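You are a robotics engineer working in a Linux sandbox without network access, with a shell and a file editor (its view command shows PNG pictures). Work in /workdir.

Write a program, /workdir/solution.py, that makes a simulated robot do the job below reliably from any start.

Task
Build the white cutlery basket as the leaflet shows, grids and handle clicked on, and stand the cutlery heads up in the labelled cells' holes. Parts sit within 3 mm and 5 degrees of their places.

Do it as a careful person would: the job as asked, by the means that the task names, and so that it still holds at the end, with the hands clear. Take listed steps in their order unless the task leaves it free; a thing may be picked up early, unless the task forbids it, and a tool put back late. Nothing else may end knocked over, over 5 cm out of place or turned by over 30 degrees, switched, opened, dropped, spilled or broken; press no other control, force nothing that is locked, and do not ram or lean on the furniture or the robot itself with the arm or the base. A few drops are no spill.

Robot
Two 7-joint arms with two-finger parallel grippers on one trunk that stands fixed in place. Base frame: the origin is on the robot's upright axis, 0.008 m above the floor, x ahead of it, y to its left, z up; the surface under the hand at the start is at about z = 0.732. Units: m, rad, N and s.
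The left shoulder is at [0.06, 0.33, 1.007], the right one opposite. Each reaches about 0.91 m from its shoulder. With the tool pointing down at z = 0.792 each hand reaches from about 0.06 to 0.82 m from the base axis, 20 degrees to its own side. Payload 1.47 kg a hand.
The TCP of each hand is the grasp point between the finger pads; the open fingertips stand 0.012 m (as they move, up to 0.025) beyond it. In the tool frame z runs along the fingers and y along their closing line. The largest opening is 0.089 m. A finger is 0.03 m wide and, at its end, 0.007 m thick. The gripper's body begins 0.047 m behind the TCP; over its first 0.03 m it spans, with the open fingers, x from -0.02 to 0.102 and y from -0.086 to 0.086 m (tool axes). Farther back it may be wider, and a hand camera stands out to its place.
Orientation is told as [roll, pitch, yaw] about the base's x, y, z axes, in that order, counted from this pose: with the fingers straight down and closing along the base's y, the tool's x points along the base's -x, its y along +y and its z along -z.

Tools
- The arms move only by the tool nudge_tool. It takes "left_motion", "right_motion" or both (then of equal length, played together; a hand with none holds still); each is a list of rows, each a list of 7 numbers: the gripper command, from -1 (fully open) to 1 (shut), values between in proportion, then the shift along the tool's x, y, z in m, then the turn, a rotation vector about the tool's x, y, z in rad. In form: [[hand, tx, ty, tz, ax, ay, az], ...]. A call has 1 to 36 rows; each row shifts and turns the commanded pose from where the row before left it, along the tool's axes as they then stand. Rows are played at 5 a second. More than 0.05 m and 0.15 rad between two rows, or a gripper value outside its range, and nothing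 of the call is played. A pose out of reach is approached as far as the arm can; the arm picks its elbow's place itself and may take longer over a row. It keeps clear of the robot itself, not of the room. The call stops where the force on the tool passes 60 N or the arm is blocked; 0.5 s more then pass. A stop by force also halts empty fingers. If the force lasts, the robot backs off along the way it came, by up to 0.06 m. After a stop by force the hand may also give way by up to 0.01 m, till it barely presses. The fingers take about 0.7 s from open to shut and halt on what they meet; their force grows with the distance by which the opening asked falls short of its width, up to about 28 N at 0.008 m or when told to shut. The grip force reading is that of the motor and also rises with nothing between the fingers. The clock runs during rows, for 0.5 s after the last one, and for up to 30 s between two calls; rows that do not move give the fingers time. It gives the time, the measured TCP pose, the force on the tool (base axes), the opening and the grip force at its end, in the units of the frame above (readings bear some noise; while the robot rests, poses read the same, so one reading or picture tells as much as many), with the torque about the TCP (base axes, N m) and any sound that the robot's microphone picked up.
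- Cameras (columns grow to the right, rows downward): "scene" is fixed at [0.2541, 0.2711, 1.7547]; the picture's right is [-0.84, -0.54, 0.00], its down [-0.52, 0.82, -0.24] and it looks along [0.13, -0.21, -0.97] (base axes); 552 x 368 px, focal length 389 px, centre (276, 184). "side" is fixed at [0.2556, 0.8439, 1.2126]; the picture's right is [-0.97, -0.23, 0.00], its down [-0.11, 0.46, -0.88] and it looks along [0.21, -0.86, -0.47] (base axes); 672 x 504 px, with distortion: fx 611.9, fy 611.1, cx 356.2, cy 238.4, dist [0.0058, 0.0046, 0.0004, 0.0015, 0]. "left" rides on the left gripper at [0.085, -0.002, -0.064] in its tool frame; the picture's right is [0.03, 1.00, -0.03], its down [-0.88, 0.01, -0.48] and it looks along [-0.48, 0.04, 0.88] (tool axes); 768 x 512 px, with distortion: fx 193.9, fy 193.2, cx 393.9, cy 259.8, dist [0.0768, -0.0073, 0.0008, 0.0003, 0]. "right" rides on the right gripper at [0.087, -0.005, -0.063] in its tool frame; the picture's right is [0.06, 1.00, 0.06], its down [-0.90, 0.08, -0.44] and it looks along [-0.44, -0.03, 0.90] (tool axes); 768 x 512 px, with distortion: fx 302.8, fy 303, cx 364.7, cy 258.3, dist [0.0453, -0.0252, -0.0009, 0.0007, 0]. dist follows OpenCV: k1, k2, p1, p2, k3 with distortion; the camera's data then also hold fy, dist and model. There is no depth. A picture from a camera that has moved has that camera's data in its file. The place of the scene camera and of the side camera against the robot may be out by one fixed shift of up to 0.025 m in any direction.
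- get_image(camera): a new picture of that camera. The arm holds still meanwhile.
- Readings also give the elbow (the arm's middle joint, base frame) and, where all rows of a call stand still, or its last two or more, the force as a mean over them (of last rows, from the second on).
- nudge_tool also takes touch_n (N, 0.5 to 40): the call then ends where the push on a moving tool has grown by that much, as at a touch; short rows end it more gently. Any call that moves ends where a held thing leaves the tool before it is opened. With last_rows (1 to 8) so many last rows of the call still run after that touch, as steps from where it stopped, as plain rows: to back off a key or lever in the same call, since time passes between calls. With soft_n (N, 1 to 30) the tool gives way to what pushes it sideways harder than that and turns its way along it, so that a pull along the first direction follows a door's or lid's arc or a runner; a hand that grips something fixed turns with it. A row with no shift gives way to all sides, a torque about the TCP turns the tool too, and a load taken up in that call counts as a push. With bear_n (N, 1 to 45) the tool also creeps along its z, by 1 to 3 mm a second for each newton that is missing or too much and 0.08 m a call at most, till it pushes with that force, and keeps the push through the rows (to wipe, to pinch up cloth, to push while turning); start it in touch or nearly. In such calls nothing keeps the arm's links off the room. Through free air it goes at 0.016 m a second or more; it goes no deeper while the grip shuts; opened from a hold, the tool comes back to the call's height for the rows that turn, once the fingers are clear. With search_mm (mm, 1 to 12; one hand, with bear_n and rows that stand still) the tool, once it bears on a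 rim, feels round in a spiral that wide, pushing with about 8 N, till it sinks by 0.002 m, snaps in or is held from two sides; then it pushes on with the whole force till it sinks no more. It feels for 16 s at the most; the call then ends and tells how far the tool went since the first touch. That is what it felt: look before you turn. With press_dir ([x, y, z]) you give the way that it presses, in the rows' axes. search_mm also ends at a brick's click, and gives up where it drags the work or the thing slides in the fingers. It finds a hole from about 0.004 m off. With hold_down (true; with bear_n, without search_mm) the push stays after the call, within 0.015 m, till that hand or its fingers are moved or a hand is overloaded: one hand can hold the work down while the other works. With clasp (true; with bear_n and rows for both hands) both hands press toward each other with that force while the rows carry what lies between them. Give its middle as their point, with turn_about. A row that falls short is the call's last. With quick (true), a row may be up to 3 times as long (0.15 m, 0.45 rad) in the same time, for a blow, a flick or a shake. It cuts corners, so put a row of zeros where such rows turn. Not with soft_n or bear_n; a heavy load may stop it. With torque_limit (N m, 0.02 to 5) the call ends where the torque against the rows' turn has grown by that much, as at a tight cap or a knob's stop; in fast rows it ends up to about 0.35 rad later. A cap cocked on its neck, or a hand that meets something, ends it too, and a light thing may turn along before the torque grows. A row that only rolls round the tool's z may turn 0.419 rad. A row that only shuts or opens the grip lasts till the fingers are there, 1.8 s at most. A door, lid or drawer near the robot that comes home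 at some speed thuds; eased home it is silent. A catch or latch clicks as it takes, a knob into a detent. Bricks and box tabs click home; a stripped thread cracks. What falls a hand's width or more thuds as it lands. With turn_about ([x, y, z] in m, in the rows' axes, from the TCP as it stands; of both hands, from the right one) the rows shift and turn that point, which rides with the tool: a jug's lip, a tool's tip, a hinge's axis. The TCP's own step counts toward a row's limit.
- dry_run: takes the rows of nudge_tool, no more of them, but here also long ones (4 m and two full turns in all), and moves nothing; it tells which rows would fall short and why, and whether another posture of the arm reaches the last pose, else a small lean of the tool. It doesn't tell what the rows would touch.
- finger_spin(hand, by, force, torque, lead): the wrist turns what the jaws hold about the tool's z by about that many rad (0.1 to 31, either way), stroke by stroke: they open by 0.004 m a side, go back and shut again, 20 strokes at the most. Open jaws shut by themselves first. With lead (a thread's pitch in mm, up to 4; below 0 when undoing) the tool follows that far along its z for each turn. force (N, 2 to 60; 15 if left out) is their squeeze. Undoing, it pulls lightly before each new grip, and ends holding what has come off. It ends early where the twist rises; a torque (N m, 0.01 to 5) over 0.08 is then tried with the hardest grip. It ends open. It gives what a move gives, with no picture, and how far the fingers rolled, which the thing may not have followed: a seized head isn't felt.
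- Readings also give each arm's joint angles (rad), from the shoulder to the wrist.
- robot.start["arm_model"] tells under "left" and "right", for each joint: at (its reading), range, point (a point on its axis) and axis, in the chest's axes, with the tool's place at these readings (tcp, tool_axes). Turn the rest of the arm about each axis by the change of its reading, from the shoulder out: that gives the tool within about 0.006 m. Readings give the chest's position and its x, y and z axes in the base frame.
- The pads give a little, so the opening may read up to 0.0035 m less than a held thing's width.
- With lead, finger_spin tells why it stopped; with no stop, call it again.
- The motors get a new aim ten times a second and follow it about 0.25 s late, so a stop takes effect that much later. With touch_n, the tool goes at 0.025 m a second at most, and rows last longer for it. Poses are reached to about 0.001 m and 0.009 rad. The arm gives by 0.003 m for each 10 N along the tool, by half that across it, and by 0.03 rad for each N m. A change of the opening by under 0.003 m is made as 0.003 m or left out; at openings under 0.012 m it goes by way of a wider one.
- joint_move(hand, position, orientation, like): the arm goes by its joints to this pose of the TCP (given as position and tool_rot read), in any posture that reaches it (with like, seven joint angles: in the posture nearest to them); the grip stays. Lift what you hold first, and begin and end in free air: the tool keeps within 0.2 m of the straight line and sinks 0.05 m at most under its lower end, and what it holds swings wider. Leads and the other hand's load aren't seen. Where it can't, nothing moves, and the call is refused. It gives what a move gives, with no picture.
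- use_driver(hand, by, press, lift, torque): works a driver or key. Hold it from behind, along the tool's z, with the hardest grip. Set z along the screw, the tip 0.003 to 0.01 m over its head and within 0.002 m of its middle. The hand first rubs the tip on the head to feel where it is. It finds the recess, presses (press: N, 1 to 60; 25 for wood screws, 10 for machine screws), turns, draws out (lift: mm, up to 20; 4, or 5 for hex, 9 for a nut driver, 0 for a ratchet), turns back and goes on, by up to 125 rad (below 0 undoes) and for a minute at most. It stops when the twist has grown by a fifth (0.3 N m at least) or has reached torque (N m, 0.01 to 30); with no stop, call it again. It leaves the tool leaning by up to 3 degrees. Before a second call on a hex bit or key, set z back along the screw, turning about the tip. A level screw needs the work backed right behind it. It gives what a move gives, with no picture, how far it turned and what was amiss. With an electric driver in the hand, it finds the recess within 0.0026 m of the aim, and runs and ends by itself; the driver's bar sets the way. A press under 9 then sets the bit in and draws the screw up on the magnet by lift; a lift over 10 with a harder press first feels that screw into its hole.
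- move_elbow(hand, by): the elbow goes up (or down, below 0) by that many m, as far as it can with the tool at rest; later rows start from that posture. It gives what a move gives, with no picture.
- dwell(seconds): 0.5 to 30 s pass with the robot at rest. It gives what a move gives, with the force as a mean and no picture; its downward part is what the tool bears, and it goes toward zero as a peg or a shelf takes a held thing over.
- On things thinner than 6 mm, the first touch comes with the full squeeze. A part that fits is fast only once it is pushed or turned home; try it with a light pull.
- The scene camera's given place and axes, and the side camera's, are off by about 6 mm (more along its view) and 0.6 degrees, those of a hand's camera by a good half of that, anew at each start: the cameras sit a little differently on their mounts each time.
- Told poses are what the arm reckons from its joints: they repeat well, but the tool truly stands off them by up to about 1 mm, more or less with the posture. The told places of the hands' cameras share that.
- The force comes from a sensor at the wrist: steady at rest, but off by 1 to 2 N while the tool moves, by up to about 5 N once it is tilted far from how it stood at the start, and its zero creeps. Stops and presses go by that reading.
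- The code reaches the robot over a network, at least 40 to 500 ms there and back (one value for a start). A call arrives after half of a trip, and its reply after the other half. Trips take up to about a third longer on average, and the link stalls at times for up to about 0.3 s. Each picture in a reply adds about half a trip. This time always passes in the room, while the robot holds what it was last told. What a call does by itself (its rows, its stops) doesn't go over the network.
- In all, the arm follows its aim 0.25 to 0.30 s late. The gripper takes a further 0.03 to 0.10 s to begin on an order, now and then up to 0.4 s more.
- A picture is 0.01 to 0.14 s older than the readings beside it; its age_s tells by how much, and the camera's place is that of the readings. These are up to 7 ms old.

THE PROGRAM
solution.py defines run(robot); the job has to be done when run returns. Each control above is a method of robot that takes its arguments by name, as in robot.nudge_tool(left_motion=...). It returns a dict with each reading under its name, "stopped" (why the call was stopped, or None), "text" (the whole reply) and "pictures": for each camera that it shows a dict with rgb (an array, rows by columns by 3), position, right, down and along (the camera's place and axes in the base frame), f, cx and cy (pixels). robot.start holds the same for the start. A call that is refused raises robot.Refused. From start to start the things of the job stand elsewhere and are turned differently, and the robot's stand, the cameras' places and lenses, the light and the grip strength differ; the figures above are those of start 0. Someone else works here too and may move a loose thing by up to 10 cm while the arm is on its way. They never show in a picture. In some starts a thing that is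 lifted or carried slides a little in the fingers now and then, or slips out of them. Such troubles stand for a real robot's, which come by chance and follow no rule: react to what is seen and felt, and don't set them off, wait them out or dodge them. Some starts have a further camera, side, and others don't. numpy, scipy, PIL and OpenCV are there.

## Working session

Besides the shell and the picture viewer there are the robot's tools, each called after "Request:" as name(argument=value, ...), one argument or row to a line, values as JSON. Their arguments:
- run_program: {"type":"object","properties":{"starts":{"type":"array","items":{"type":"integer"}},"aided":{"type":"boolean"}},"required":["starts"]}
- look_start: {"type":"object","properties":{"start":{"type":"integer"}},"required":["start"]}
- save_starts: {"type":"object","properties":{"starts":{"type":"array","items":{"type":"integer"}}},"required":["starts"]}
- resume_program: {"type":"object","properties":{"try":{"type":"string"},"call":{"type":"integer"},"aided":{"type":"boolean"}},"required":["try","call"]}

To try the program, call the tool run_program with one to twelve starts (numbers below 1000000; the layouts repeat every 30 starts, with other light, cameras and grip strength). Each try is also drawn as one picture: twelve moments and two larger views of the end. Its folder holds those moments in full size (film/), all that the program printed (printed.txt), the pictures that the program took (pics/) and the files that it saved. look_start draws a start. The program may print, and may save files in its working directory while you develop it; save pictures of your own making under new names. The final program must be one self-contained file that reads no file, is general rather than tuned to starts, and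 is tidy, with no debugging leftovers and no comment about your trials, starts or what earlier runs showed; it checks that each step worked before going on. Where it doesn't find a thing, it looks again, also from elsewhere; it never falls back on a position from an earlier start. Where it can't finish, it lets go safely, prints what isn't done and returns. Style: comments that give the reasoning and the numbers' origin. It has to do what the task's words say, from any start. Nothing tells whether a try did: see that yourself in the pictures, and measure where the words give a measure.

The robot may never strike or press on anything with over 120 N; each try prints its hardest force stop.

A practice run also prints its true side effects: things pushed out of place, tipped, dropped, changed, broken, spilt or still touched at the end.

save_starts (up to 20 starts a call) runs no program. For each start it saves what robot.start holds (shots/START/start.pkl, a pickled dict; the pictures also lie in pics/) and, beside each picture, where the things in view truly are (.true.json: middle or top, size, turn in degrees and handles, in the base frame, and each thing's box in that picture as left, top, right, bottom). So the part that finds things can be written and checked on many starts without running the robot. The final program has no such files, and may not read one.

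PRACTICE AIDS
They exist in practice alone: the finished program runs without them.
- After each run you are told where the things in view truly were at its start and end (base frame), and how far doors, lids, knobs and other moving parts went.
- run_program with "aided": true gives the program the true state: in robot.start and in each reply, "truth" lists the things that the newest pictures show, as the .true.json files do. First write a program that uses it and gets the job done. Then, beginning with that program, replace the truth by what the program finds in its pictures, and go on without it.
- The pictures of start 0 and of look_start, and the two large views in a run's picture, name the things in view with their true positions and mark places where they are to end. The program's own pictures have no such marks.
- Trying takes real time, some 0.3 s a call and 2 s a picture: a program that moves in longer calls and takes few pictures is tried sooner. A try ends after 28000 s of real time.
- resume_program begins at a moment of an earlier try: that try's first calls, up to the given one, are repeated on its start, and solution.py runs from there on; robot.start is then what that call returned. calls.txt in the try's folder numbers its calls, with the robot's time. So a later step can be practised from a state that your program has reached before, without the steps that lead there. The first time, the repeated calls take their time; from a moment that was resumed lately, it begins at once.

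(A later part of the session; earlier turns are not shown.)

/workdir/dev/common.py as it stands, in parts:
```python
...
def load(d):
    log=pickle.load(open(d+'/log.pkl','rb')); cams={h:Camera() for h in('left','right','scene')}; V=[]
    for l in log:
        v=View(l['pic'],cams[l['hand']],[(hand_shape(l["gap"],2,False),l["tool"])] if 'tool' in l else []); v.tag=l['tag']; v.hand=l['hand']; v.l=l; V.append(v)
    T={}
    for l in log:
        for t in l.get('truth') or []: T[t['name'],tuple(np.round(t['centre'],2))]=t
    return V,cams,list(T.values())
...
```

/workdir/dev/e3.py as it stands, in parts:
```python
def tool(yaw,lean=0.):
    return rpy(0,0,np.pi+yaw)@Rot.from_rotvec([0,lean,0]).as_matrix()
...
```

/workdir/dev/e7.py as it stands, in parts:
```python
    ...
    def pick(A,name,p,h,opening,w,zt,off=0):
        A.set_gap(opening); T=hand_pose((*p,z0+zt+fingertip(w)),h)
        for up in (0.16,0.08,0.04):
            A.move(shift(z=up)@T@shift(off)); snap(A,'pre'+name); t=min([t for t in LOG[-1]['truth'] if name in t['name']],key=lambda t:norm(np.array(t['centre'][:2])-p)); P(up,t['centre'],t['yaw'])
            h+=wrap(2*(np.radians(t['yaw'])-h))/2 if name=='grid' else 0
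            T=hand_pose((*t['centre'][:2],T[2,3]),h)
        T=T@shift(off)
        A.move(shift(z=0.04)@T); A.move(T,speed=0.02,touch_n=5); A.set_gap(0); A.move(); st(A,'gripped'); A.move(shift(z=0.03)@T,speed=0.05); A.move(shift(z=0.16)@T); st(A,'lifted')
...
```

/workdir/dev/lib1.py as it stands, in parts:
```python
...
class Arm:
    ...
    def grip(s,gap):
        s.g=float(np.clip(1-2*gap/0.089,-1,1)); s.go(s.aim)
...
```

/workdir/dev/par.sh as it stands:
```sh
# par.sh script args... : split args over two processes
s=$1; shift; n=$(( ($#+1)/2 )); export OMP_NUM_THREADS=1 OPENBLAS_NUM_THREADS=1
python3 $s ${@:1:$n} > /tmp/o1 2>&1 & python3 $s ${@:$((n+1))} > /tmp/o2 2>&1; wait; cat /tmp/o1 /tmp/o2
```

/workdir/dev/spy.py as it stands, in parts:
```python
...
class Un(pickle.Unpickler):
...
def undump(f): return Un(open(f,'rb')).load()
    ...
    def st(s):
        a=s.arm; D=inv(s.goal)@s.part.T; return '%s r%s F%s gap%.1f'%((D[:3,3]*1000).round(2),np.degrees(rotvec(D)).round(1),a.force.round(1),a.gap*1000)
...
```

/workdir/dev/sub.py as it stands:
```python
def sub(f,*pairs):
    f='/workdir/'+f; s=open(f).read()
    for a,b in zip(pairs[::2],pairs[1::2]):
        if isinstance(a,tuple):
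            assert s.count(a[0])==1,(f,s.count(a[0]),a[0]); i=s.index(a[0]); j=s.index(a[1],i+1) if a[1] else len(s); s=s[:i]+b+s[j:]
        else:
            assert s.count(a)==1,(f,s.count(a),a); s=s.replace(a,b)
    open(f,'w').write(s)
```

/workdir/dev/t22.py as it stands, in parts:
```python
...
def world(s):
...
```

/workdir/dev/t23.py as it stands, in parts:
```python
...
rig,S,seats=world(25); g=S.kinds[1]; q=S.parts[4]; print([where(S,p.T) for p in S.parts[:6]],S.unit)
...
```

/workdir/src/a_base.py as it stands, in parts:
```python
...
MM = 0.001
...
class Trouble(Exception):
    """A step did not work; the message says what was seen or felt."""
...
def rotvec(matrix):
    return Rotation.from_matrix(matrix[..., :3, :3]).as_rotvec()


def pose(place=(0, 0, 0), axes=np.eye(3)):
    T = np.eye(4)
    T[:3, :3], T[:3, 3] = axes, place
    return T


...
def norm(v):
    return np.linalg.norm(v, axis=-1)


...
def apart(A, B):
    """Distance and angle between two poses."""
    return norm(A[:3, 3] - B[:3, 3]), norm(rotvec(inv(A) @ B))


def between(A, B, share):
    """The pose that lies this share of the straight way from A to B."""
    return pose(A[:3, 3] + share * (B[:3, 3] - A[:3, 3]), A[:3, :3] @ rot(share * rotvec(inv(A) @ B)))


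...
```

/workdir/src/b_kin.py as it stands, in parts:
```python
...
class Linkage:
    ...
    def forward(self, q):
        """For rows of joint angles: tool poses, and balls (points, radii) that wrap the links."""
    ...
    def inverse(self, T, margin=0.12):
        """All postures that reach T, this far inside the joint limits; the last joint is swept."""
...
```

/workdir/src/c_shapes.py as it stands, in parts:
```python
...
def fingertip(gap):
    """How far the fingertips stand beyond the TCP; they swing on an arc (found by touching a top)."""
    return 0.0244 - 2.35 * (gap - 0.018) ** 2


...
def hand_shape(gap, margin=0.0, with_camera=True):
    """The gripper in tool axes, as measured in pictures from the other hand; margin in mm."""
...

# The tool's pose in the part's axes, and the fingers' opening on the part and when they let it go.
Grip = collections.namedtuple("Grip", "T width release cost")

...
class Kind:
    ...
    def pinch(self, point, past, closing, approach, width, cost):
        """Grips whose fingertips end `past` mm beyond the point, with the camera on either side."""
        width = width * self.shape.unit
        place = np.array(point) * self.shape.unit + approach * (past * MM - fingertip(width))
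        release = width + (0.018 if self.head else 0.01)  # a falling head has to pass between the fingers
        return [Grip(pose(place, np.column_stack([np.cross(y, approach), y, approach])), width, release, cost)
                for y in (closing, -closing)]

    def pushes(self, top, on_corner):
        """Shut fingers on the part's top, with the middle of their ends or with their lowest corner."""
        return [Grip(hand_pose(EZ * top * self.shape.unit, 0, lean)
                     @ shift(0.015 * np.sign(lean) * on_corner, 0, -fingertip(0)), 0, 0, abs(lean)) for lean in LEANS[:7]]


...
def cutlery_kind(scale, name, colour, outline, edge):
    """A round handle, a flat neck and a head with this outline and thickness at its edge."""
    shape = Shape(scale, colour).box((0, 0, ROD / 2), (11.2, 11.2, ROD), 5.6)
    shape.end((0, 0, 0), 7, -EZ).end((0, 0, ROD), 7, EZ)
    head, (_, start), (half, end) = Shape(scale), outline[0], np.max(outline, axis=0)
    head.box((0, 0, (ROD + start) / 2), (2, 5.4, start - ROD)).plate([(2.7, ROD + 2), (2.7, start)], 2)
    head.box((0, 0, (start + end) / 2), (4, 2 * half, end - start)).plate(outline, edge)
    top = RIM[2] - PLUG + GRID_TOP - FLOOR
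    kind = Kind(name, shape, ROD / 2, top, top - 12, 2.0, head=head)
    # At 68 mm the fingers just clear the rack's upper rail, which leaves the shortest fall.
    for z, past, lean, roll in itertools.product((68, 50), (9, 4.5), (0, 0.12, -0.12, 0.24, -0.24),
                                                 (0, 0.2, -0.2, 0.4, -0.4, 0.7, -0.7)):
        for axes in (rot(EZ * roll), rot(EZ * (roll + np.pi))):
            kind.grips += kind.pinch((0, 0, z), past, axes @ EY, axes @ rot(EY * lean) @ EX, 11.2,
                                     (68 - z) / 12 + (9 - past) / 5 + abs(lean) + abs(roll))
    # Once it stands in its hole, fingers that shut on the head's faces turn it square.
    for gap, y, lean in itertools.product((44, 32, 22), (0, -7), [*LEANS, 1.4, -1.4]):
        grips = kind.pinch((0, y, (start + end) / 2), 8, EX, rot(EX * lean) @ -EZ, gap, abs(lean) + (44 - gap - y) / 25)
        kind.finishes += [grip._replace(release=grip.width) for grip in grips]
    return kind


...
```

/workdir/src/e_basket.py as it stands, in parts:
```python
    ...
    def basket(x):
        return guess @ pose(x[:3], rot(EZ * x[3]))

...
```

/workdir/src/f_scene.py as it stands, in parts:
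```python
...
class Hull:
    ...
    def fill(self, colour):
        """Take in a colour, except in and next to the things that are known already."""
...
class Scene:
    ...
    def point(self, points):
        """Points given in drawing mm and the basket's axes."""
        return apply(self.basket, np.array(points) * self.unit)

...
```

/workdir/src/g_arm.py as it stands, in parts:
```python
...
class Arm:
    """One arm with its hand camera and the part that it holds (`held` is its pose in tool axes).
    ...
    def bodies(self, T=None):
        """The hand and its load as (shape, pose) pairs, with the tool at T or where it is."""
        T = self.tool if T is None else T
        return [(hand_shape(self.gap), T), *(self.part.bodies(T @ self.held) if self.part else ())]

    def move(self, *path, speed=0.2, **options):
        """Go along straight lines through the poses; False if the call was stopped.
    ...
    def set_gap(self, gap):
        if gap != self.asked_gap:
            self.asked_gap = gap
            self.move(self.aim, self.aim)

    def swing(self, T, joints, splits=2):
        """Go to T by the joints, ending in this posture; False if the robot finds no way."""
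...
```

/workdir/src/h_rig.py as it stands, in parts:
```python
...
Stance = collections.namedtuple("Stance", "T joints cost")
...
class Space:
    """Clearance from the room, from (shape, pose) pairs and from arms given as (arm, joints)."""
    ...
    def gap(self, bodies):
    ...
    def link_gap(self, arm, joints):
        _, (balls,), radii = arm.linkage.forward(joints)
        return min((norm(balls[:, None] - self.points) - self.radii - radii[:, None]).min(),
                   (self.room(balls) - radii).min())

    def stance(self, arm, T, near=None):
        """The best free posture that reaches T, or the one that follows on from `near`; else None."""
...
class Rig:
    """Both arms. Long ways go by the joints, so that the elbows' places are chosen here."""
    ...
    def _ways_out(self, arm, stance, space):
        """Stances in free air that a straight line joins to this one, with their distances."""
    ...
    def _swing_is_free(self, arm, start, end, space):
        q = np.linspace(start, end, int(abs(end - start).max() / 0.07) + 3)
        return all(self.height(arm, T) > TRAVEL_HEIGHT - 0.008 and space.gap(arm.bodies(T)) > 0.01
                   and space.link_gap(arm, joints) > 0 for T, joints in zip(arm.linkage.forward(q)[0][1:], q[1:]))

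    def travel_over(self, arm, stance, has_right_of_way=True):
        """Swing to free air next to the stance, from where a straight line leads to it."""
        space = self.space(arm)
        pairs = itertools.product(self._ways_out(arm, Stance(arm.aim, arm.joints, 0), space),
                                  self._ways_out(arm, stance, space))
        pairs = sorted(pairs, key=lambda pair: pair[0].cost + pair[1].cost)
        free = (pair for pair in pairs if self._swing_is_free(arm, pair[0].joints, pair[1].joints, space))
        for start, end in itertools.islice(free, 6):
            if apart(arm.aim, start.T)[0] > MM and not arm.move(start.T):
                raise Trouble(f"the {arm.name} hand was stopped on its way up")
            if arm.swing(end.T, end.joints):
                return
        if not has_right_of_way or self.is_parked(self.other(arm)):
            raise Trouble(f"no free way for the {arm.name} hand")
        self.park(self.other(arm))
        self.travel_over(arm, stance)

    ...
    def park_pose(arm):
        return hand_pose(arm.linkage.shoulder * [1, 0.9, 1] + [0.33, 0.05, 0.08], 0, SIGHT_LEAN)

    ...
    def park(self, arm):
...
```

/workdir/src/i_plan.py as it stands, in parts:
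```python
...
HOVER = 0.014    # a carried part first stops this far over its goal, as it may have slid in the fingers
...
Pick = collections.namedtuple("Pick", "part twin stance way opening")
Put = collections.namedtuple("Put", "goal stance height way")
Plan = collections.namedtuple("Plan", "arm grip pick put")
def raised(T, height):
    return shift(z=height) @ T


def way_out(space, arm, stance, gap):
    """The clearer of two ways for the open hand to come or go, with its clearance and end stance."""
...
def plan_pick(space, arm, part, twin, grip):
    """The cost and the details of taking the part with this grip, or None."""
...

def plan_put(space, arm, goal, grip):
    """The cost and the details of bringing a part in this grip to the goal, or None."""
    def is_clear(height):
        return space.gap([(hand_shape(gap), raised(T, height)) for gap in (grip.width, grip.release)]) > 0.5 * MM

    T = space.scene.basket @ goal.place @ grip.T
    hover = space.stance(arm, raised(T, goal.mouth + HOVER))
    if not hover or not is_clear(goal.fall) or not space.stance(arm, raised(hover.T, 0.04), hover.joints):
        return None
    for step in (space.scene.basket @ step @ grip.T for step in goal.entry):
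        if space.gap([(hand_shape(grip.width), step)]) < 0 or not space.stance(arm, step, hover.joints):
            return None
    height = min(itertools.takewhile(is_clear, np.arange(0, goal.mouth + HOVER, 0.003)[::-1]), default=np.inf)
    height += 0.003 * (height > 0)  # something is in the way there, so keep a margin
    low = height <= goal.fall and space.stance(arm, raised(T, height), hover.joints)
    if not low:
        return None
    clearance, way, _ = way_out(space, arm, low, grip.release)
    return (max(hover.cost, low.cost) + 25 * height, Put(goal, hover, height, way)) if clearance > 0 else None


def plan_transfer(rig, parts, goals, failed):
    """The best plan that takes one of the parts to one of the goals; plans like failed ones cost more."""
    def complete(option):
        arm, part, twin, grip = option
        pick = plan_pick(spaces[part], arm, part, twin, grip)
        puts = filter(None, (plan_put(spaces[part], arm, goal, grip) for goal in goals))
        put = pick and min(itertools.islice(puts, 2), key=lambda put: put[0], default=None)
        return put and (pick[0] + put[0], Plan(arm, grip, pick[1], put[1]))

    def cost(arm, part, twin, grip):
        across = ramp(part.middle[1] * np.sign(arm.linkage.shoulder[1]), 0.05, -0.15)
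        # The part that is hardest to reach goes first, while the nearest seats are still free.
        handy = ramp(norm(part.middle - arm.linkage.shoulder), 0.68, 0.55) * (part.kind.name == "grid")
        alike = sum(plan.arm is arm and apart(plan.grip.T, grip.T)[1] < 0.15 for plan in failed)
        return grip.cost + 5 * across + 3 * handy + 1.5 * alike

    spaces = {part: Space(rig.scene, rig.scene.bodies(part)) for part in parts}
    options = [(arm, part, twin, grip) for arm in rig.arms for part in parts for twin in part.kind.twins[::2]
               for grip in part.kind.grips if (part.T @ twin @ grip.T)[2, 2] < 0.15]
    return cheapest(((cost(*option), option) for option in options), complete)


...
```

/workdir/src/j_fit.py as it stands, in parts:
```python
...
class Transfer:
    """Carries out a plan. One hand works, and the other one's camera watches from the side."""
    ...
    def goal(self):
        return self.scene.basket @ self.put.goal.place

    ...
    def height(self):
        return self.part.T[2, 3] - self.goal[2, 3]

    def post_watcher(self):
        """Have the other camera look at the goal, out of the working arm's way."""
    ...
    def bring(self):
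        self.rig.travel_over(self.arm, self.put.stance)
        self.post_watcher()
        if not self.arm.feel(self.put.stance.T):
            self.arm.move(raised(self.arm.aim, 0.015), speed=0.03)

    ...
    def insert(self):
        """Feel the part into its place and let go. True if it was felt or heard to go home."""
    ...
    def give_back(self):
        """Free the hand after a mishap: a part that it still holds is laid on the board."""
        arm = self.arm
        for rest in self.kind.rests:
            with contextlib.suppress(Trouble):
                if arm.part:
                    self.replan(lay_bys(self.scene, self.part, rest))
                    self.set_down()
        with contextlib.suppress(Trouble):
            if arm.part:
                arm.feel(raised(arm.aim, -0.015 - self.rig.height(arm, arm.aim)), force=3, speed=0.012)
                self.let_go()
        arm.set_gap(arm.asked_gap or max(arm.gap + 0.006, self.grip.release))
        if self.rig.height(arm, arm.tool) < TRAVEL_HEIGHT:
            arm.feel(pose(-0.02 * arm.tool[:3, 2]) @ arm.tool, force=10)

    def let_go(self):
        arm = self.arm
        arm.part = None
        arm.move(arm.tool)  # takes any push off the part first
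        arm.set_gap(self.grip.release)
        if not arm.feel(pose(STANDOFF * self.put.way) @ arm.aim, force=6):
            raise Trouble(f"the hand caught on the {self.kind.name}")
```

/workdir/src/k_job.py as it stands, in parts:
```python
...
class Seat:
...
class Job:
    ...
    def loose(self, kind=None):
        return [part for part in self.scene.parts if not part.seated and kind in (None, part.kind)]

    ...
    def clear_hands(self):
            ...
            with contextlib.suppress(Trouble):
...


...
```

```bash
cd /workdir && head -c 1500 dev/t23.py; echo; cat > dev/t28.py <<'E'
exec(open('dev/c2.py').read())
j=undump('runs/023_start12/st/368_job.pkl'); rig,S=j.rig,j.scene; seat=j.seats[9]
pl=plan_transfer(rig,j.loose(seat.kind),seat.goals,[]); arm=pl.arm
print(pl.grip.cost,pl.pick.stance.joints,pl.put.stance.joints,pl.pick.stance.cost,pl.put.stance.cost); print(pl.grip.T)
part=pl.pick.part; arm.part,arm.held=part,inv(pl.grip.T); arm.gap=pl.grip.width
T=raised(part.T@pl.pick.twin@pl.grip.T,0.025); L=rig.left; L.tool=L.aim=rig.park_pose(L); L.joints=rig.space(L).stance(L,L.tool).joints
sp=rig.space(arm); st=sp.stance(arm,T,pl.pick.stance.joints); arm.tool=arm.aim=T; arm.joints=st.joints
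A=rig._ways_out(arm,st,sp); B=rig._ways_out(arm,pl.put.stance,sp); print(len(A),len(B))
for a in A[:3]:
  for b in B[:8]:
    q=np.linspace(a.joints,b.joints,20); Ts=arm.linkage.forward(q)[0]
    print(a.joints,b.joints,min(rig.height(arm,T) for T in Ts),min(sp.gap(arm.bodies(T)) for T in Ts),min(sp.link_gap(arm,x) for x in q))
# why are cheaper grips not feasible
space=Space(S,S.bodies(part))
for g in sorted(part.kind.grips,key=lambda g:g.cost)[:200]:
    T=part.T@g.T
    if T[2,2]>0.15: continue
    pk=plan_pick(space,arm,part,np.eye(4),g); pu=[plan_put(space,arm,goal,g) for goal in seat.goals]
    if g.cost<0.7: print(round(g.cost,2),T[:3,2],T[:3,0],pk and round(pk[0],2),[p and round(p[0],2) for p in pu])
E
python3 dev/t28.py
```

```text
W=1; exec(open('dev/t22.py').read())
rig,S,seats=world(25); g=S.kinds[1]; q=S.parts[4]; print([where(S,p.T) for p in S.parts[:6]],S.unit)
for gr in g.grips[::2]:
    T=q.T@gr.T
    if abs(gr.T[1,2])<0.45 and gr.cost<3: print('%d %.0f'%(np.degrees(np.arcsin(gr.T[1,2])),gr.T[1,3]*1000),[round(1000*Space(S,[b]).gap([(hand_shape(gr.width+.006),T)])) for b in ((S.holders,S.basket),S.parts[5].bodies()[0])],end='; ')

1.42 [-0.21  0.4   0.    2.03  0.68  0.84 -0.74] [ 1.7   1.15 -1.16  2.27 -2.74  1.11 -2.3 ] 0.0017451389402438817 0.8950686019390397
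[[ 0.11 -0.39 -0.91  0.02]
 [ 0.05  0.92 -0.39  0.01]
 [ 0.99 -0.    0.12  0.06]
 [ 0.    0.    0.    1.  ]]
11 9
[-0.32 -0.22  0.06  2.56  0.63  0.95 -0.72] [ 2.    0.69 -1.23  2.84 -2.75  1.41 -2.56] -0.026592787443167953 -0.015338162757660872 0.08349246456596963
[-0.32 -0.22  0.06  2.56  0.63  0.95 -0.72] [ 2.25  1.17 -1.31  2.81 -2.64  1.14 -2.16] -0.06721460013684477 -0.05595997545133769 0.047730342661905054
[-0.32 -0.22  0.06  2.56  0.63  0.95 -0.72] [ 1.99  1.14 -1.26  2.59 -2.7   1.16 -2.22] -0.060070583434659985 -0.048815958749152906 0.053487401275258126
[-0.32 -0.22  0.06  2.56  0.63  0.95 -0.72] [ 2.    1.08 -1.29  2.6  -2.74  1.16 -2.26] -0.054898259960436624 -0.043643635274929544 0.06390843160801178
[-0.32 -0.22  0.06  2.56  0.63  0.95 -0.72] [ 2.06  1.16 -1.49  2.54 -2.9   1.01 -2.12] -0.06162249252714125 -0.05036786784163417 0.07629216754821426
[-0.32 -0.22  0.06  2.56  0.63  0.95 -0.72] [ 1.89  1.15 -1.28  2.45 -2.76  1.1  -2.22] -0.05761991213421869 -0.04636528744871161 0.06247184251747244
[-0.32 -0.22  0.06  2.56  0.63  0.95 -0.72] [ 1.9   1.11 -1.36  2.41 -2.84  1.04 -2.22] -0.053542393857876514 -0.042287769172369434 0.08115312930803657
[-0.32 -0.22  0.06  2.56  0.63  0.95 -0.72] [ 1.75  1.14 -1.24  2.29 -2.79  1.07 -2.26] -0.050283091068426655 -0.039028466382919576 0.06432410080740768
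[-0.31 -0.22  0.05  2.24  0.54  1.21 -0.52] [ 2.    0.69 -1.23  2.84 -2.75  1.41 -2.56] 0.013090838093184898 0.024345462778692088 0.09033525404430846
[-0.31 -0.22  0.05  2.24  0.54  1.21 -0.52] [ 2.25  1.17 -1.31  2.81 -2.64  1.14 -2.16] -0.03765224419831881 -0.026397619512811728 0.052833377940688694
[-0.31 -0.22  0.05  2.24  0.54  1.21 -0.52] [ 1.99  1.14 -1.26  2.59 -2.7   1.16 -2.22] -0.02281774838767181 -0.011563123702164729 0.06084788716995086
[-0.31 -0.22  0.05  2.24  0.54  1.21 -0.52] [ 2.    1.08 -1.29  2.6  -2.74  1.16 -2.26] -0.01613227346385826 -0.004877648778351179 0.07252054861038752
[-0.31 -0.22  0.05  2.24  0.54  1.21 -0.52] [ 2.06  1.16 -1.49  2.54 -2.9   1.01 -2.12] -0.01807874055477321 -0.006824115869266128 0.09364186227041309
[-0.31 -0.22  0.05  2.24  0.54  1.21 -0.52] [ 1.89  1.15 -1.28  2.45 -2.76  1.1  -2.22] -0.014995066504658983 -0.0037404418191519014 0.07256713261161167
[-0.31 -0.22  0.05  2.24  0.54  1.21 -0.52] [ 1.9   1.11 -1.36  2.41 -2.84  1.04 -2.22] -0.007229274306592259 0.004025350378914822 0.08499323673089197
[-0.31 -0.22  0.05  2.24  0.54  1.21 -0.52] [ 1.75  1.14 -1.24  2.29 -2.79  1.07 -2.26] -0.0023159536570579453 0.008777413872253241 0.07400120514684613
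[-0.31  0.15  0.11  2.16  0.6   0.94 -0.62] [ 2.    0.69 -1.23  2.84 -2.75  1.41 -2.56] -0.05036269919634684 -0.03910807451083976 0.07903741502263022
[-0.31  0.15  0.11  2.16  0.6   0.94 -0.62] [ 2.25  1.17 -1.31  2.81 -2.64  1.14 -2.16] -0.1000970424464237 -0.08884241776091661 0.03133650734831599
[-0.31  0.15  0.11  2.16  0.6   0.94 -0.62] [ 1.99  1.14 -1.26  2.59 -2.7   1.16 -2.22] -0.08970156345176472 -0.07844693876625763 0.039176353562543384
[-0.31  0.15  0.11  2.16  0.6   0.94 -0.62] [ 2.    1.08 -1.29  2.6  -2.74  1.16 -2.26] -0.08217670367345531 -0.07092207898794822 0.051361007358102936
[-0.31  0.15  0.11  2.16  0.6   0.94 -0.62] [ 2.06  1.16 -1.49  2.54 -2.9   1.01 -2.12] -0.08497570916895225 -0.07372108448344517 0.06396632270461992
[-0.31  0.15  0.11  2.16  0.6   0.94 -0.62] [ 1.89  1.15 -1.28  2.45 -2.76  1.1  -2.22] -0.08548345069339225 -0.07422882600788516 0.04848137333678566
[-0.31  0.15  0.11  2.16  0.6   0.94 -0.62] [ 1.9   1.11 -1.36  2.41 -2.84  1.04 -2.22] -0.07789471519976288 -0.06664009051425579 0.05197245763607097
[-0.31  0.15  0.11  2.16  0.6   0.94 -0.62] [ 1.75  1.14 -1.24  2.29 -2.79  1.07 -2.26] -0.07689921054921156 -0.06564458586370447 0.03883469236356775
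0.0 [-0.01  0.08 -1.  ] [-1.   -0.07  0.  ] 1.76 [None, None]
0.0 [-0.01  0.08 -1.  ] [ 1.    0.07 -0.  ] 1.5 [None, None]
0.12 [-0.13  0.07 -0.99] [-0.99 -0.07  0.12] 1.82 [None, None]
0.12 [-0.13  0.07 -0.99] [ 0.99  0.07 -0.12] 1.51 [None, None]
0.12 [ 0.11  0.08 -0.99] [-0.99 -0.06 -0.12] 1.68 [None, None]
0.12 [ 0.11  0.08 -0.99] [0.99 0.06 0.12] 1.51 [None, None]
0.2 [-0.02  0.27 -0.96] [-1.   -0.07  0.  ] 1.5 [None, None]
0.2 [-0.02  0.27 -0.96] [ 1.    0.07 -0.  ] 1.5 [None, None]
0.2 [ 0.01 -0.12 -0.99] [-1.   -0.07  0.  ] 0.31 [None, None]
0.2 [ 0.01 -0.12 -0.99] [ 1.    0.07 -0.  ] 0.0 [None, None]
0.24 [-0.24  0.06 -0.97] [-0.97 -0.08  0.24] 1.85 [None, None]
0.24 [-0.24  0.06 -0.97] [ 0.97  0.08 -0.24] 1.51 [None, None]
0.24 [ 0.23  0.09 -0.97] [-0.97 -0.05 -0.23] 1.56 [None, None]
0.24 [ 0.23  0.09 -0.97] [0.97 0.05 0.23] 1.5 [None, None]
0.32 [-0.14  0.26 -0.95] [-0.99 -0.1   0.12] 2.84 [None, None]
0.32 [-0.14  0.26 -0.95] [ 0.99  0.1  -0.12] 2.78 [None, None]
0.32 [-0.11 -0.13 -0.99] [-0.99 -0.05  0.12] 1.86 [None, None]
0.32 [-0.11 -0.13 -0.99] [ 0.99  0.05 -0.12] 1.51 [None, None]
0.32 [ 0.1   0.28 -0.96] [-0.99 -0.03 -0.11] 2.78 [None, None]
0.32 [ 0.1   0.28 -0.96] [0.99 0.03 0.11] 2.79 [None, None]
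0.32 [ 0.13 -0.11 -0.99] [-0.99 -0.08 -0.12] 1.73 [None, None]
0.32 [ 0.13 -0.11 -0.99] [0.99 0.08 0.12] 1.5 [None, None]
0.4 [-0.03  0.46 -0.89] [-1.   -0.07  0.  ] 2.78 [None, None]
0.4 [-0.03  0.46 -0.89] [ 1.    0.07 -0.  ] 2.78 [None, None]
0.4 [ 0.02 -0.32 -0.95] [-1.   -0.07  0.  ] 1.51 [None, None]
0.4 [ 0.02 -0.32 -0.95] [ 1.    0.07 -0.  ] 1.51 [None, None]
0.44 [-0.26  0.25 -0.93] [-0.96 -0.13  0.23] None [None, None]
0.44 [-0.26  0.25 -0.93] [ 0.96  0.13 -0.23] None [None, None]
0.44 [-0.23 -0.13 -0.96] [-0.97 -0.04  0.24] 1.89 [None, None]
0.44 [-0.23 -0.13 -0.96] [ 0.97  0.04 -0.24] 1.5 [None, None]
0.44 [ 0.22  0.28 -0.93] [-0.97  0.   -0.23] None [None, None]
0.44 [ 0.22  0.28 -0.93] [ 0.97 -0.    0.23] None [None, None]
0.44 [ 0.24 -0.1  -0.96] [-0.97 -0.09 -0.23] 1.6 [None, None]
0.44 [ 0.24 -0.1  -0.96] [0.97 0.09 0.23] 1.5 [None, None]
0.52 [-0.15  0.45 -0.88] [-0.99 -0.12  0.11] None [None, None]
0.52 [-0.15  0.45 -0.88] [ 0.99  0.12 -0.11] None [None, None]
0.52 [-0.1  -0.32 -0.94] [-0.99 -0.03  0.12] 2.88 [None, None]
0.52 [-0.1  -0.32 -0.94] [ 0.99  0.03 -0.12] 2.78 [None, None]
0.52 [ 0.09  0.46 -0.88] [-0.99 -0.01 -0.1 ] None [None, None]
0.52 [ 0.09  0.46 -0.88] [0.99 0.01 0.1 ] None [None, None]
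0.52 [ 0.14 -0.31 -0.94] [-0.99 -0.1  -0.11] 2.78 [None, None]
0.52 [ 0.14 -0.31 -0.94] [0.99 0.1  0.11] 2.78 [None, None]
0.64 [-0.27  0.43 -0.86] [-0.96 -0.17  0.21] None [None, None]
0.64 [-0.27  0.43 -0.86] [ 0.96  0.17 -0.21] None [None, None]
0.64 [-0.22 -0.32 -0.92] [-0.97  0.01  0.23] None [None, None]
0.64 [-0.22 -0.32 -0.92] [ 0.97 -0.01 -0.23] None [None, None]
0.64 [ 0.21  0.46 -0.86] [-0.98  0.04 -0.21] None [None, None]
0.64 [ 0.21  0.46 -0.86] [ 0.98 -0.04  0.21] None [None, None]
0.64 [ 0.26 -0.29 -0.92] [-0.96 -0.14 -0.22] None [None, None]
0.64 [ 0.26 -0.29 -0.92] [0.96 0.14 0.22] None [None, None]
```

```bash
cd /workdir && cat > /tmp/p.py <<'E'
from sub import sub
sub('src/c_shapes.py',
'''# The tool's pose in the part's axes, and the fingers' opening on the part and when they let it go.
Grip = collections.namedtuple("Grip", "T width release cost")''',
'''# The tool's pose in the part's axes, the fingers' opening on the part and those to let it go, best first.
Grip = collections.namedtuple("Grip", "T width releases cost")''',
'''        release = width + (0.018 if self.head else 0.01)  # a falling head has to pass between the fingers
        return [Grip(pose(place, np.column_stack([np.cross(y, approach), y, approach])), width, release, cost)''',
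'''        releases = width + np.array([0.018, 0.012] if self.head else [0.01])  # a falling head needs room
        return [Grip(pose(place, np.column_stack([np.cross(y, approach), y, approach])), width, releases, cost)''',
'-fingertip(0)), 0, 0, abs(lean))','-fingertip(0)), 0, [0], abs(lean))',
'grip._replace(release=grip.width)','grip._replace(releases=[grip.width])')
sub('src/i_plan.py',
'"goal stance height way")','"goal stance height way opening")',
('def plan_put(','def plan_transfer'),
'''def plan_put(space, arm, goal, grip):
    """The cost and the details of bringing a part in this grip to the goal, or None."""
    def is_clear(height, opening):
        return space.gap([(hand_shape(gap), raised(T, height)) for gap in (grip.width, opening)]) > 0.5 * MM

    T = space.scene.basket @ goal.place @ grip.T
    hover = space.stance(arm, raised(T, goal.mouth + HOVER))
    if not hover or not space.stance(arm, raised(hover.T, 0.04), hover.joints):
        return None
    for step in (space.scene.basket @ step @ grip.T for step in goal.entry):
        if space.gap([(hand_shape(grip.width), step)]) < 0 or not space.stance(arm, step, hover.joints):
            return None
    for opening in (opening for opening in grip.releases if is_clear(goal.fall, opening)):
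        heights = np.arange(0, goal.mouth + HOVER, 0.003)[::-1]
        height = min(itertools.takewhile(lambda height: is_clear(height, opening), heights), default=np.inf)
        height += 0.003 * (height > 0)  # something is in the way there, so keep a margin
        if low := height <= goal.fall and space.stance(arm, raised(T, height), hover.joints):
            clearance, way, _ = way_out(space, arm, low, opening)
            if clearance > 0:
                return max(hover.cost, low.cost) + 25 * height, Put(goal, hover, height, way, opening)
    return None


''')
sub('src/j_fit.py','max(arm.gap + 0.006, self.grip.release)','max(arm.gap + 0.006, self.put.opening)','arm.set_gap(self.grip.release)','arm.set_gap(self.put.opening)')
sub('src/h_rig.py',
('    def travel_over(','        if not has_right_of_way or'),
'''    def _routes(self, arm, stance):
        """Lists of stances with free swings between them: straight ones first, then with a turning point."""
        space, linkage, random = self.space(arm), arm.linkage, np.random.default_rng(0)
        pairs = itertools.product(self._ways_out(arm, Stance(arm.aim, arm.joints, 0), space),
                                  self._ways_out(arm, stance, space))
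        pairs = sorted(pairs, key=lambda pair: pair[0].cost + pair[1].cost)
        yield from (pair for pair in pairs if self._swing_is_free(arm, pair[0].joints, pair[1].joints, space))
        for (start, end), spread in zip(itertools.cycle(pairs), np.linspace(0.2, 0.8, 600)):
            via = np.clip(random.normal((start.joints + end.joints) / 2, spread), linkage.low + 0.3, linkage.high - 0.3)
            if all(self._swing_is_free(arm, via, joints, space) for joints in (start.joints, end.joints)):
                yield start, Stance(linkage.forward(via)[0][0], via, 0), end

    def travel_over(self, arm, stance, has_right_of_way=True):
        """Swing to free air next to the stance, from where a straight line leads to it."""
        for start, *stops in itertools.islice(self._routes(arm, stance), 6):
            if apart(arm.aim, start.T)[0] > MM and not arm.move(start.T):
                raise Trouble(f"the {arm.name} hand was stopped on its way up")
            if all(arm.swing(stop.T, stop.joints) for stop in stops):
                return
''')
E
PYTHONPATH=dev python3 /tmp/p.py; sed -n '/def travel_over/,/def travel(/p' src/h_rig.py
```

```text
    def travel_over(self, arm, stance, has_right_of_way=True):
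        """Swing to free air next to the stance, from where a straight line leads to it."""
        for start, *stops in itertools.islice(self._routes(arm, stance), 6):
            if apart(arm.aim, start.T)[0] > MM and not arm.move(start.T):
                raise Trouble(f"the {arm.name} hand was stopped on its way up")
            if all(arm.swing(stop.T, stop.joints) for stop in stops):
                return
        if not has_right_of_way or self.is_parked(self.other(arm)):
            raise Trouble(f"no free way for the {arm.name} hand")
        self.park(self.other(arm))
        self.travel_over(arm, stance)

    def travel(self, arm, stance, has_right_of_way=True):
```

```bash
cd /workdir && cat > /tmp/p.py <<'E'
from sub import sub
sub('src/h_rig.py',
'''        """Lists of stances with free swings between them: straight ones first, then with a turning point."""''',
'''        """Stances with free swings between them: direct ones, and as a last resort with a turning point."""''',
'''        for (start, end), spread in zip(itertools.cycle(pairs), np.linspace(0.2, 0.8, 600)):''',
'''        if not any(map(self.is_parked, self.arms)):
            return
        for (start, end), spread in zip(itertools.cycle(pairs), np.linspace(0.2, 0.8, 600)):''')
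E
PYTHONPATH=dev python3 /tmp/p.py
cat > dev/t29.py <<'E'
# offline kinematic play-through of the whole job
W=1; exec(open('dev/t22.py').read())
LOG=[]
def _move(s,*path,**k):
    for B in path:
        for sh in np.linspace(0,1,int(max(apart(s.aim,B)[0]/0.03,apart(s.aim,B)[1]/0.1))+2)[1:]:
            q=s.linkage.inverse(between(s.aim,B,sh),0.02)
            if not len(q) or abs(q-s.joints).max(1).min()>0.7: LOG.append('REACH'); break
            s.joints=q[np.argmin(norm(q-s.joints))]
        s.tool=s.aim=B
    if s.part: s.part.T=s.tool@s.held
    return True
def _swing(s,T,q,*a):
    N[0]+=1; s.tool=s.aim=T; s.joints=q
    if s.part: s.part.T=s.tool@s.held
    return True
def _gap(s,g): s.gap=s.asked_gap=g
Arm.move,Arm.swing,Arm.set_gap=_move,_swing,_gap
def _fetch(s):
    a,pk=s.arm,s.pick; s.rig.travel_over(a,pk.stance); s.post_watcher(); a.move(s.part.T@pk.twin@s.grip.T); a.gap=s.grip.width
    a.part,a.held,a.width=s.part,inv(s.grip.T),s.grip.width; a.move(raised(a.aim,0.025))
    LOG.append('%s%s%.1f'%(s.kind.name[0],a.name[0].upper(),s.grip.cost)+('h%.0f'%(s.put.height*1000) if s.put.height else ''))
def _insert(s):
    s.bring()
    if not s.post or apart(s.watcher.tool,s.post.T)[0]>0.005: LOG.append('NOWATCH')
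    s.arm.move(raised(s.goal,s.put.height)@s.grip.T); s.let_go(); s.part.T=s.goal; return True
def _down(s): s.bring(); s.arm.move(raised(s.goal,s.put.height)@s.grip.T); s.let_go(); s.part.T=s.goal; LOG.append('(lay)')
Transfer.fetch,Transfer.insert,Transfer.set_down=_fetch,_insert,_down
Job.locate=lambda *a:None
Scene.lose=lambda *a:None
_r=Rig._routes
def _routes(*a):
    for r in _r(*a):
        if len(r)>2: LOG.append('via')
        yield r
Rig._routes=_routes
_ti=Trouble.__init__; Trouble.__init__=lambda e,m:(LOG.append('<%s>'%m),_ti(e,m))[1]
if 'W2' not in globals():
  for s in map(int,sys.argv[1:]):
    rig,S,seats=world(s); j=Job.__new__(Job); j.rig,j.scene,j.seats=rig,S,[Seat(k,p) for k,p in seats]; LOG.clear(); N=[0]; t0=time.time()
    j.find_parts=lambda k:None
    for a in rig.arms: rig.park(a)
    for seat in j.seats:
        if not j.loose(seat.kind): LOG.append('--'); continue
        try: j.fill(seat,[])
        except Trouble:
            seat.part=seat.part or j.loose(seat.kind)[0]; seat.part.T,seat.part.seated=S.basket@seat.place,True
            for a in rig.arms: a.part=None
    j.clear_hands()
    print(s,'%.2f'%S.basket[0,3],*LOG,N,'%.0fs'%(time.time()-t0),flush=True)
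E
bash dev/par.sh dev/t29.py $(seq 0 29)
```

```text
0 0.46 dL0.0 dL0.0 gL0.0 gL0.0 gL0.3 hL0.0 fR0.0h39 fR0.0h39 sR0.0h48 <no free way for the left hand> sR0.0h48 tR0.0h48 REACH tR0.0h39 [47] 31s
1 0.69 dL0.2 dL0.4 gL0.0 REACH gL0.3 gL0.6 hL0.6 fR0.0h39 REACH fR0.1h42 sR0.0h39 sR0.0h39 tR0.1h42 tR0.2h39 [46] 32s
2 0.44 dL0.0 REACH dL0.0 gL0.3 gL0.3 gL0.6 hL0.0 fR0.1h42 fR0.1h42 sR0.0h45 REACH sR0.2h42 REACH tR0.0h45 REACH tR0.0h42 [46] 31s
3 0.47 dL0.0 dL0.0 gL0.0 gL0.6 gR0.0 hL0.0 fR0.0h42 fR0.0h45 sR0.0h45 REACH sR0.2h42 REACH tR0.0h42 tR1.5h60 [46] 30s
4 0.70 dL0.2 dL0.4 gL0.0 gL0.9 gL0.6 hL0.6 fR0.0h42 fR0.1h42 sR0.0h42 sR0.1h42 tR0.0h45 tR0.0h42 [46] 32s
5 0.69 dL0.2 dL0.2 gL0.3 gL0.3 gL0.6 hL1.0 fR0.0h42 fR0.0h42 sR0.0h42 sR0.0h42 tR0.1h42 tR0.2h42 [46] 27s
6 0.55 dL0.0 dL0.0 gL0.0 gL0.0 gL1.2 hL0.0 fR0.0h42 REACH fR0.0h42 sR0.1h42 sR0.1h42 tR0.2h39 tR0.2h45 REACH [47] 34s
7 0.55 dL0.0 dL0.0 gL0.0 gL0.0 gL0.6 hL0.0 fR0.0h39 fR0.0h39 REACH sR0.0h48 sR1.1h36 REACH tR0.0h48 REACH REACH tR1.5h57 [46] 31s
8 0.46 dL0.0 dL0.0 gL0.0 gL0.0 gL0.0 hL0.0 fR0.0h48 fR1.1h39 sR0.0h48 sR0.0h39 tR0.0h39 tR0.0h48 REACH [47] 40s
9 0.74 dL0.2 dL0.4 gL0.0 gL0.6 gL0.9 hL0.8 fR0.0h42 fR0.0h42 sR0.0h42 sR0.0h42 <no hand can get at the spoon in its seat> tR0.0h42 <no hand can get at the teaspoon in its seat> tR0.0h42 <no hand can get at the teaspoon in its seat> [44] 31s
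10 0.54 dL0.0 dL0.0 gL0.0 gL0.0 REACH gL0.0 hL0.0 fR0.0h42 fR0.1h42 REACH sR0.2h42 sR0.0h45 tR0.0h42 REACH tR0.0h42 [46] 30s
11 0.50 dL0.0 dL0.0 gL0.0 gL0.0 REACH gL0.6 hL0.0 fR0.0h42 fR0.0h42 sR0.0h42 REACH sR0.1h42 tR0.0h42 tR0.2h42 [46] 30s
12 0.63 dL0.0 dL0.2 gL0.0 REACH gL0.0 gL0.3 hL0.2 fR0.0h39 fR0.0h39 REACH sR0.0h39 REACH sR0.0h39 tR0.1h42 tR0.0h39 [46] 30s
13 0.66 dL0.2 dL0.4 gL0.0 gL0.6 REACH gL3.0 (lay) gR0.0 hL0.8 fR0.0h39 fR0.1h42 sR0.2h39 sR0.0h39 tR0.0h39 tR0.2h48 [50] 47s
14 0.68 dL0.2 dL0.6h9 gL0.0 gR0.0 gL0.9 hL0.6 fR0.1h42 fR0.0h42 sR0.0h45 sR0.0h42 tR0.1h45 tR0.1h45 [47] 38s
15 0.55 dL0.0 dL0.0 gL0.0 gL0.0 gL0.0 hL0.0 fR0.0h39 REACH fR0.0h39 sR0.0h48 REACH sR0.0h39 tR0.0h48 tR0.0h39 [46] 25s
16 0.55 dL0.0 dL0.0 gL0.0 gL0.0 gL0.0 hL0.0 fR0.0h39 fR0.0h39 REACH sR0.1h39 sR0.0h48 tR0.0h48 tR0.0h39 [46] 29s
17 0.45 dL0.0 dL0.0 gL0.0 gL0.0 gL0.6 hL0.0 REACH REACH fR0.0h45 fR0.0h39 sR0.2h42 REACH <no free way for the left hand> sR0.1h42 REACH tR0.2h45 tR0.2h42 REACH [48] 39s
18 0.62 dL0.0 dL0.2 gL0.0 gL0.0 gL0.3 hL0.6 fR0.0h42 fR0.0h42 sR0.0h42 REACH sR0.0h45 tR0.0h45 tR0.2h42 [46] 25s
19 0.47 dL0.0 dL0.0 gL0.3 gL0.0 gL0.9 hL0.0 fR0.1h42 fR0.2h42 sR0.2h42 sR0.0h42 tR0.0h42 tR0.0h42 [46] 37s
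20 0.66 dL0.0 dL0.2 REACH gL0.0 gL0.0 gL1.2 hL0.4 fR0.0h42 fR0.0h42 sR0.1h42 sR0.2h42 REACH tR0.0h42 tR0.1h42 [46] 29s
21 0.61 dL0.0 dL0.0 gL0.0 gL0.0 gL3.0 hL0.0 fR0.0h39 fR0.1h42 sR0.0h39 sR0.1h42 tR0.2h36 tR0.0h45 [46] 33s
22 0.49 dL0.0 dL0.0 gL0.0 gL0.0 gL0.3 hL0.0 fR0.0h42 fR0.0h42 sR0.0h45 sR0.2h42 tR0.1h42 tR1.5h57 [46] 26s
23 0.46 dL0.0 dL0.0 gL0.0 gL0.0 gL0.3 hL0.0 fR0.0h39 fR0.0h45 sR0.0h45 sR0.1h42 REACH tR0.0h45 REACH tR0.0h39 [47] 33s
24 0.62 dL0.0 dL0.0 gL0.0 gL0.0 gL0.6 hL0.2 fR0.1h42 fR0.2h42 sR0.0h42 sR0.0h45 tR0.0h45 tR0.0h42 [46] 30s
25 0.71 dL0.2 dL0.2 gL0.0 gL0.3 hL3.0 (lay) gL0.9 hL3.0 fR0.1h42 fR0.0h42 sR0.0h42 sR0.0h42 tR0.1h42 tR0.0h45 [49] 36s
26 0.64 dL0.0 dL0.0 gL0.0 gL0.0 REACH gL0.3 hL0.2 fR0.0h39 fR0.0h39 sR0.0h39 sR0.0h39 tR0.1h42 tR0.1h42 [46] 27s
27 0.43 dL0.0 dL0.0 gL0.0 gL0.0 gL0.9 hL0.0 fR0.0h39 fR0.1h42 sR0.0h48 sR1.2h39 tR0.0h48 REACH tR0.0h48 REACH [46] 41s
28 0.51 dL0.0 dL0.0 gL0.0 gL0.3 gL0.9 hL0.0 fR0.0h39 fR0.0h39 sR0.2h42 sR0.1h39 tR0.0h39 REACH tR0.0h39 [46] 36s
29 0.44 dL0.0 dL0.0 gL0.0 gL0.6 gL0.0 hL0.0 REACH fR0.1h42 fR0.2h42 sR0.0h45 via REACH sR0.0h42 tR0.0h42 tR0.1h42 [48] 39s
```

```bash
cd /workdir && python3 - <<'E'
import sys; sys.path.insert(0,'dev')
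from sub import sub
sub('dev/t29.py',"if not len(q) or abs(q-s.joints).max(1).min()>0.7: LOG.append('REACH'); break",
"""if not len(q): LOG.append('REACH'); break
            b0=s.linkage.forward(s.joints)[1]; d=norm(s.linkage.forward(q)[1]-b0).max(1)
            if d.min()>0.1: LOG.append('JUMP%s'%s.joints)
            q=q[d<d.min()+0.02]""")
E
cat > dev/t30.py <<'E'
W2=1; exec(open('dev/t29.py').read())
_to=Rig.travel_over
def to(rig,arm,stance,h=True):
    try: return _to(rig,arm,stance,h)
    except Trouble:
        sp=rig.space(arm); A=rig._ways_out(arm,Stance(arm.aim,arm.joints,0),sp); B=rig._ways_out(arm,stance,sp)
        print(arm.name,h,len(A),len(B),arm.joints,stance.joints,sp.gap(arm.bodies(stance.T)),sp.gap(arm.bodies()),arm.gap,[f.name for f in traceback.extract_stack()[-5:]]); raise
Rig.travel_over=to
exec(open('dev/t29.py').read().split("if 'W2' not in globals():")[1].replace('\n  ','\n'))
E
bash dev/par.sh dev/t30.py 0 17 7 2 | cut -c1-400
```

```text
left False 10 11 [ 0.73  0.07 -0.1   1.95  0.01  1.12  2.16] [-1.69  1.16  1.38  2.82 -1.97  0.01  0.84] 0.04105372787655105 0.028200000296206097 0.043208 ['carry', '_fetch', 'post_watcher', 'travel', 'to']
0 0.46 dL0.0 dL0.0 gL0.0 gL0.0 gL0.3 hL0.0 fR0.0h39 fR0.0h39 sR0.0h48 <no free way for the left hand> sR0.0h48 tR0.0h48 tR0.0h39 [47] 33s
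left False 10 12 [ 0.58  0.08  0.07  1.94 -0.01  1.11  2.24] [-1.65  1.19  1.4   2.78 -2.4   0.05  1.26] 0.04082330581835224 0.028181052977181105 0.043380832 ['carry', '_fetch', 'post_watcher', 'travel', 'to']
17 0.45 dL0.0 dL0.0 gL0.0 gL0.0 gL0.6 hL0.0 fR0.0h45 fR0.0h39 sR0.2h42 <no free way for the left hand> sR0.1h42 tR0.2h45 tR0.2h42 [48] 41s
7 0.55 dL0.0 dL0.0 gL0.0 gL0.0 gL0.6 hL0.0 fR0.0h39 fR0.0h39 sR0.0h48 sR1.1h36 tR0.0h48 tR1.5h57 [46] 32s
2 0.44 dL0.0 dL0.0 gL0.3 gL0.3 gL0.6 hL0.0 fR0.1h42 fR0.1h42 sR0.0h45 sR0.2h42 tR0.0h45 tR0.0h42 [46] 34s
```

```bash
cd /workdir && cat > dev/t31.py <<'E'
W=1; exec(open('dev/t22.py').read())
for s in (9,39,69): print(s,basket(s))
rig,S,seats=world(9); print(S.basket[:3,3],np.degrees(rotvec(S.basket)))
for i,(kind,p) in enumerate(seats):
    seat=Seat(kind,p); G=S.basket@seat.place; q=[q for q in S.parts if q.kind is kind and not q.seated][0]; q.T=G; q.seated=True
    if i<9: continue
    sp=Space(S,S.bodies(q))
    for arm in rig.arms:
        o=[]
        for g in kind.finishes:
            if g.width>0.025 or abs(g.T[1,3]+g.T[1,2]*0.016)<0.003: continue
            T=G@g.T; r=[len(arm.linkage.inverse(raised(T,h)))>0 for h in (0,0.054,0.094)]
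            if r[0]: o.append('%d%s:%d,%.0f'%(np.degrees(np.arcsin(g.T[1,2])),'+-'[int(g.T[0,1]<0)],sum(r),1000*sp.gap([(hand_shape(g.width),T)])))
        print(i,arm.name,*o)
E
python3 dev/t31.py
```

```text
9 [0.548, 0.036, 0.754, 0.192, 1.0518]
39 [0.548, 0.036, 0.754, 0.192, 1.0518]
69 [0.548, 0.036, 0.754, 0.192, 1.0518]
[0.74 0.08 0.76] [ 0.  0. 11.]
9 left -24+:2,-4 -24-:2,8 -35+:3,-13 -35-:3,-1 -48+:3,-13 -48-:3,-9 -58+:3,-17 -58-:3,-17 -68+:3,-19 -68-:3,-34 -80+:3,-35 -80-:3,-34
9 right
10 left -24+:1,-13 -24-:1,-8 -35+:3,-17 -35-:3,-17 -48+:3,-21 -48-:3,-21 -58+:3,-22 -58-:3,-30 -68+:3,-30 -68-:3,-36 -80+:3,-36 -80-:3,-36
10 right
11 left -35+:2,-11 -35-:2,-4 -48+:3,-14 -48-:3,-19 -58+:3,-22 -58-:3,-33 -68+:3,-35 -68-:3,-35 -80+:3,-44 -80-:3,-44
11 right
```

```bash
cd /workdir && cat dev/layouts.py | head -30; python3 - <<'E'
import json,glob
for s in range(10):
    o=[]
    for k in (0,30,60):
        T=[t for f in glob.glob(f'shots/{s+k}/pics/*.true.json') for t in json.load(open(f))['things']]
        o.append([[round(x,3) for x in t['centre']] for t in T if 'handle' in t['name']][:1])
    print(s,o)
E
```

```text
import pickle,json,glob
import numpy as np
LAY={}
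for s in range(30):
    T={}
    for ss in (s,s+30,s+60):
      for f in glob.glob(f'shots/{ss}/pics/*.true.json'):
        for t in json.load(open(f))['things']:
            if not any(k[0]==t['name'] and np.linalg.norm(np.array(k[1])-t['centre'])<0.01 for k in T): T[(t['name'],tuple(t['centre']))]=t
    T=list(T.values())
    if not any(t['name']=='white cutlery basket' for t in T):
        f=max([t for t in T if 'fork' in t['name']],key=lambda t:t['centre'][1]); k=f['size'][2]/0.181; a=np.radians(f['yaw']+92)
        d=np.array([[np.cos(a),-np.sin(a)],[np.sin(a),np.cos(a)]])@np.array([0.064,0.162])*k
        z=[t for t in T if 'handle' in t['name']][0]['foot_top_z'][0]
        T.append(dict(name='white cutlery basket',centre=[f['centre'][0]+d[0],f['centre'][1]+d[1],z+0.04*k],yaw=f['yaw'],size=[0.251*k,0.065*k,0.08*k],foot_top_z=[z,z+0.0795*k]))
    LAY[s]=T
def basket(s):
    b=[t for t in LAY[s%30] if t['name']=='white cutlery basket'][0]
    return [round(float(v),4) for v in (b['centre'][0],b['centre'][1],b['foot_top_z'][0],np.radians(b['yaw']+90),b['size'][0]/0.251)]
0 [[[0.543, 0.259, 0.792]], [[0.543, 0.259, 0.792]], [[0.543, 0.259, 0.792]]]
1 [[[0.717, 0.25, 0.802]], [[0.717, 0.25, 0.802]], [[0.717, 0.25, 0.802]]]
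2 [[[0.503, 0.315, 0.791]], [[0.503, 0.315, 0.791]], [[0.503, 0.315, 0.791]]]
3 [[[0.52, 0.358, 0.793]], [[0.52, 0.358, 0.793]], [[0.52, 0.358, 0.793]]]
4 [[[0.69, 0.311, 0.797]], [[0.69, 0.311, 0.797]], [[0.69, 0.311, 0.797]]]
5 [[[0.764, 0.309, 0.799]], [[0.764, 0.309, 0.799]], [[0.764, 0.309, 0.799]]]
6 [[[0.62, 0.342, 0.806]], [[0.62, 0.342, 0.806]], [[0.62, 0.342, 0.806]]]
7 [[[0.622, 0.27, 0.805]], [[0.622, 0.27, 0.805]], [[0.622, 0.27, 0.805]]]
8 [[[0.525, 0.224, 0.793]], [[0.525, 0.224, 0.793]], [[0.525, 0.224, 0.793]]]
9 [[[0.74, 0.378, 0.805]], [[0.544, 0.339, 0.805]], [[0.74, 0.378, 0.805]]]
```

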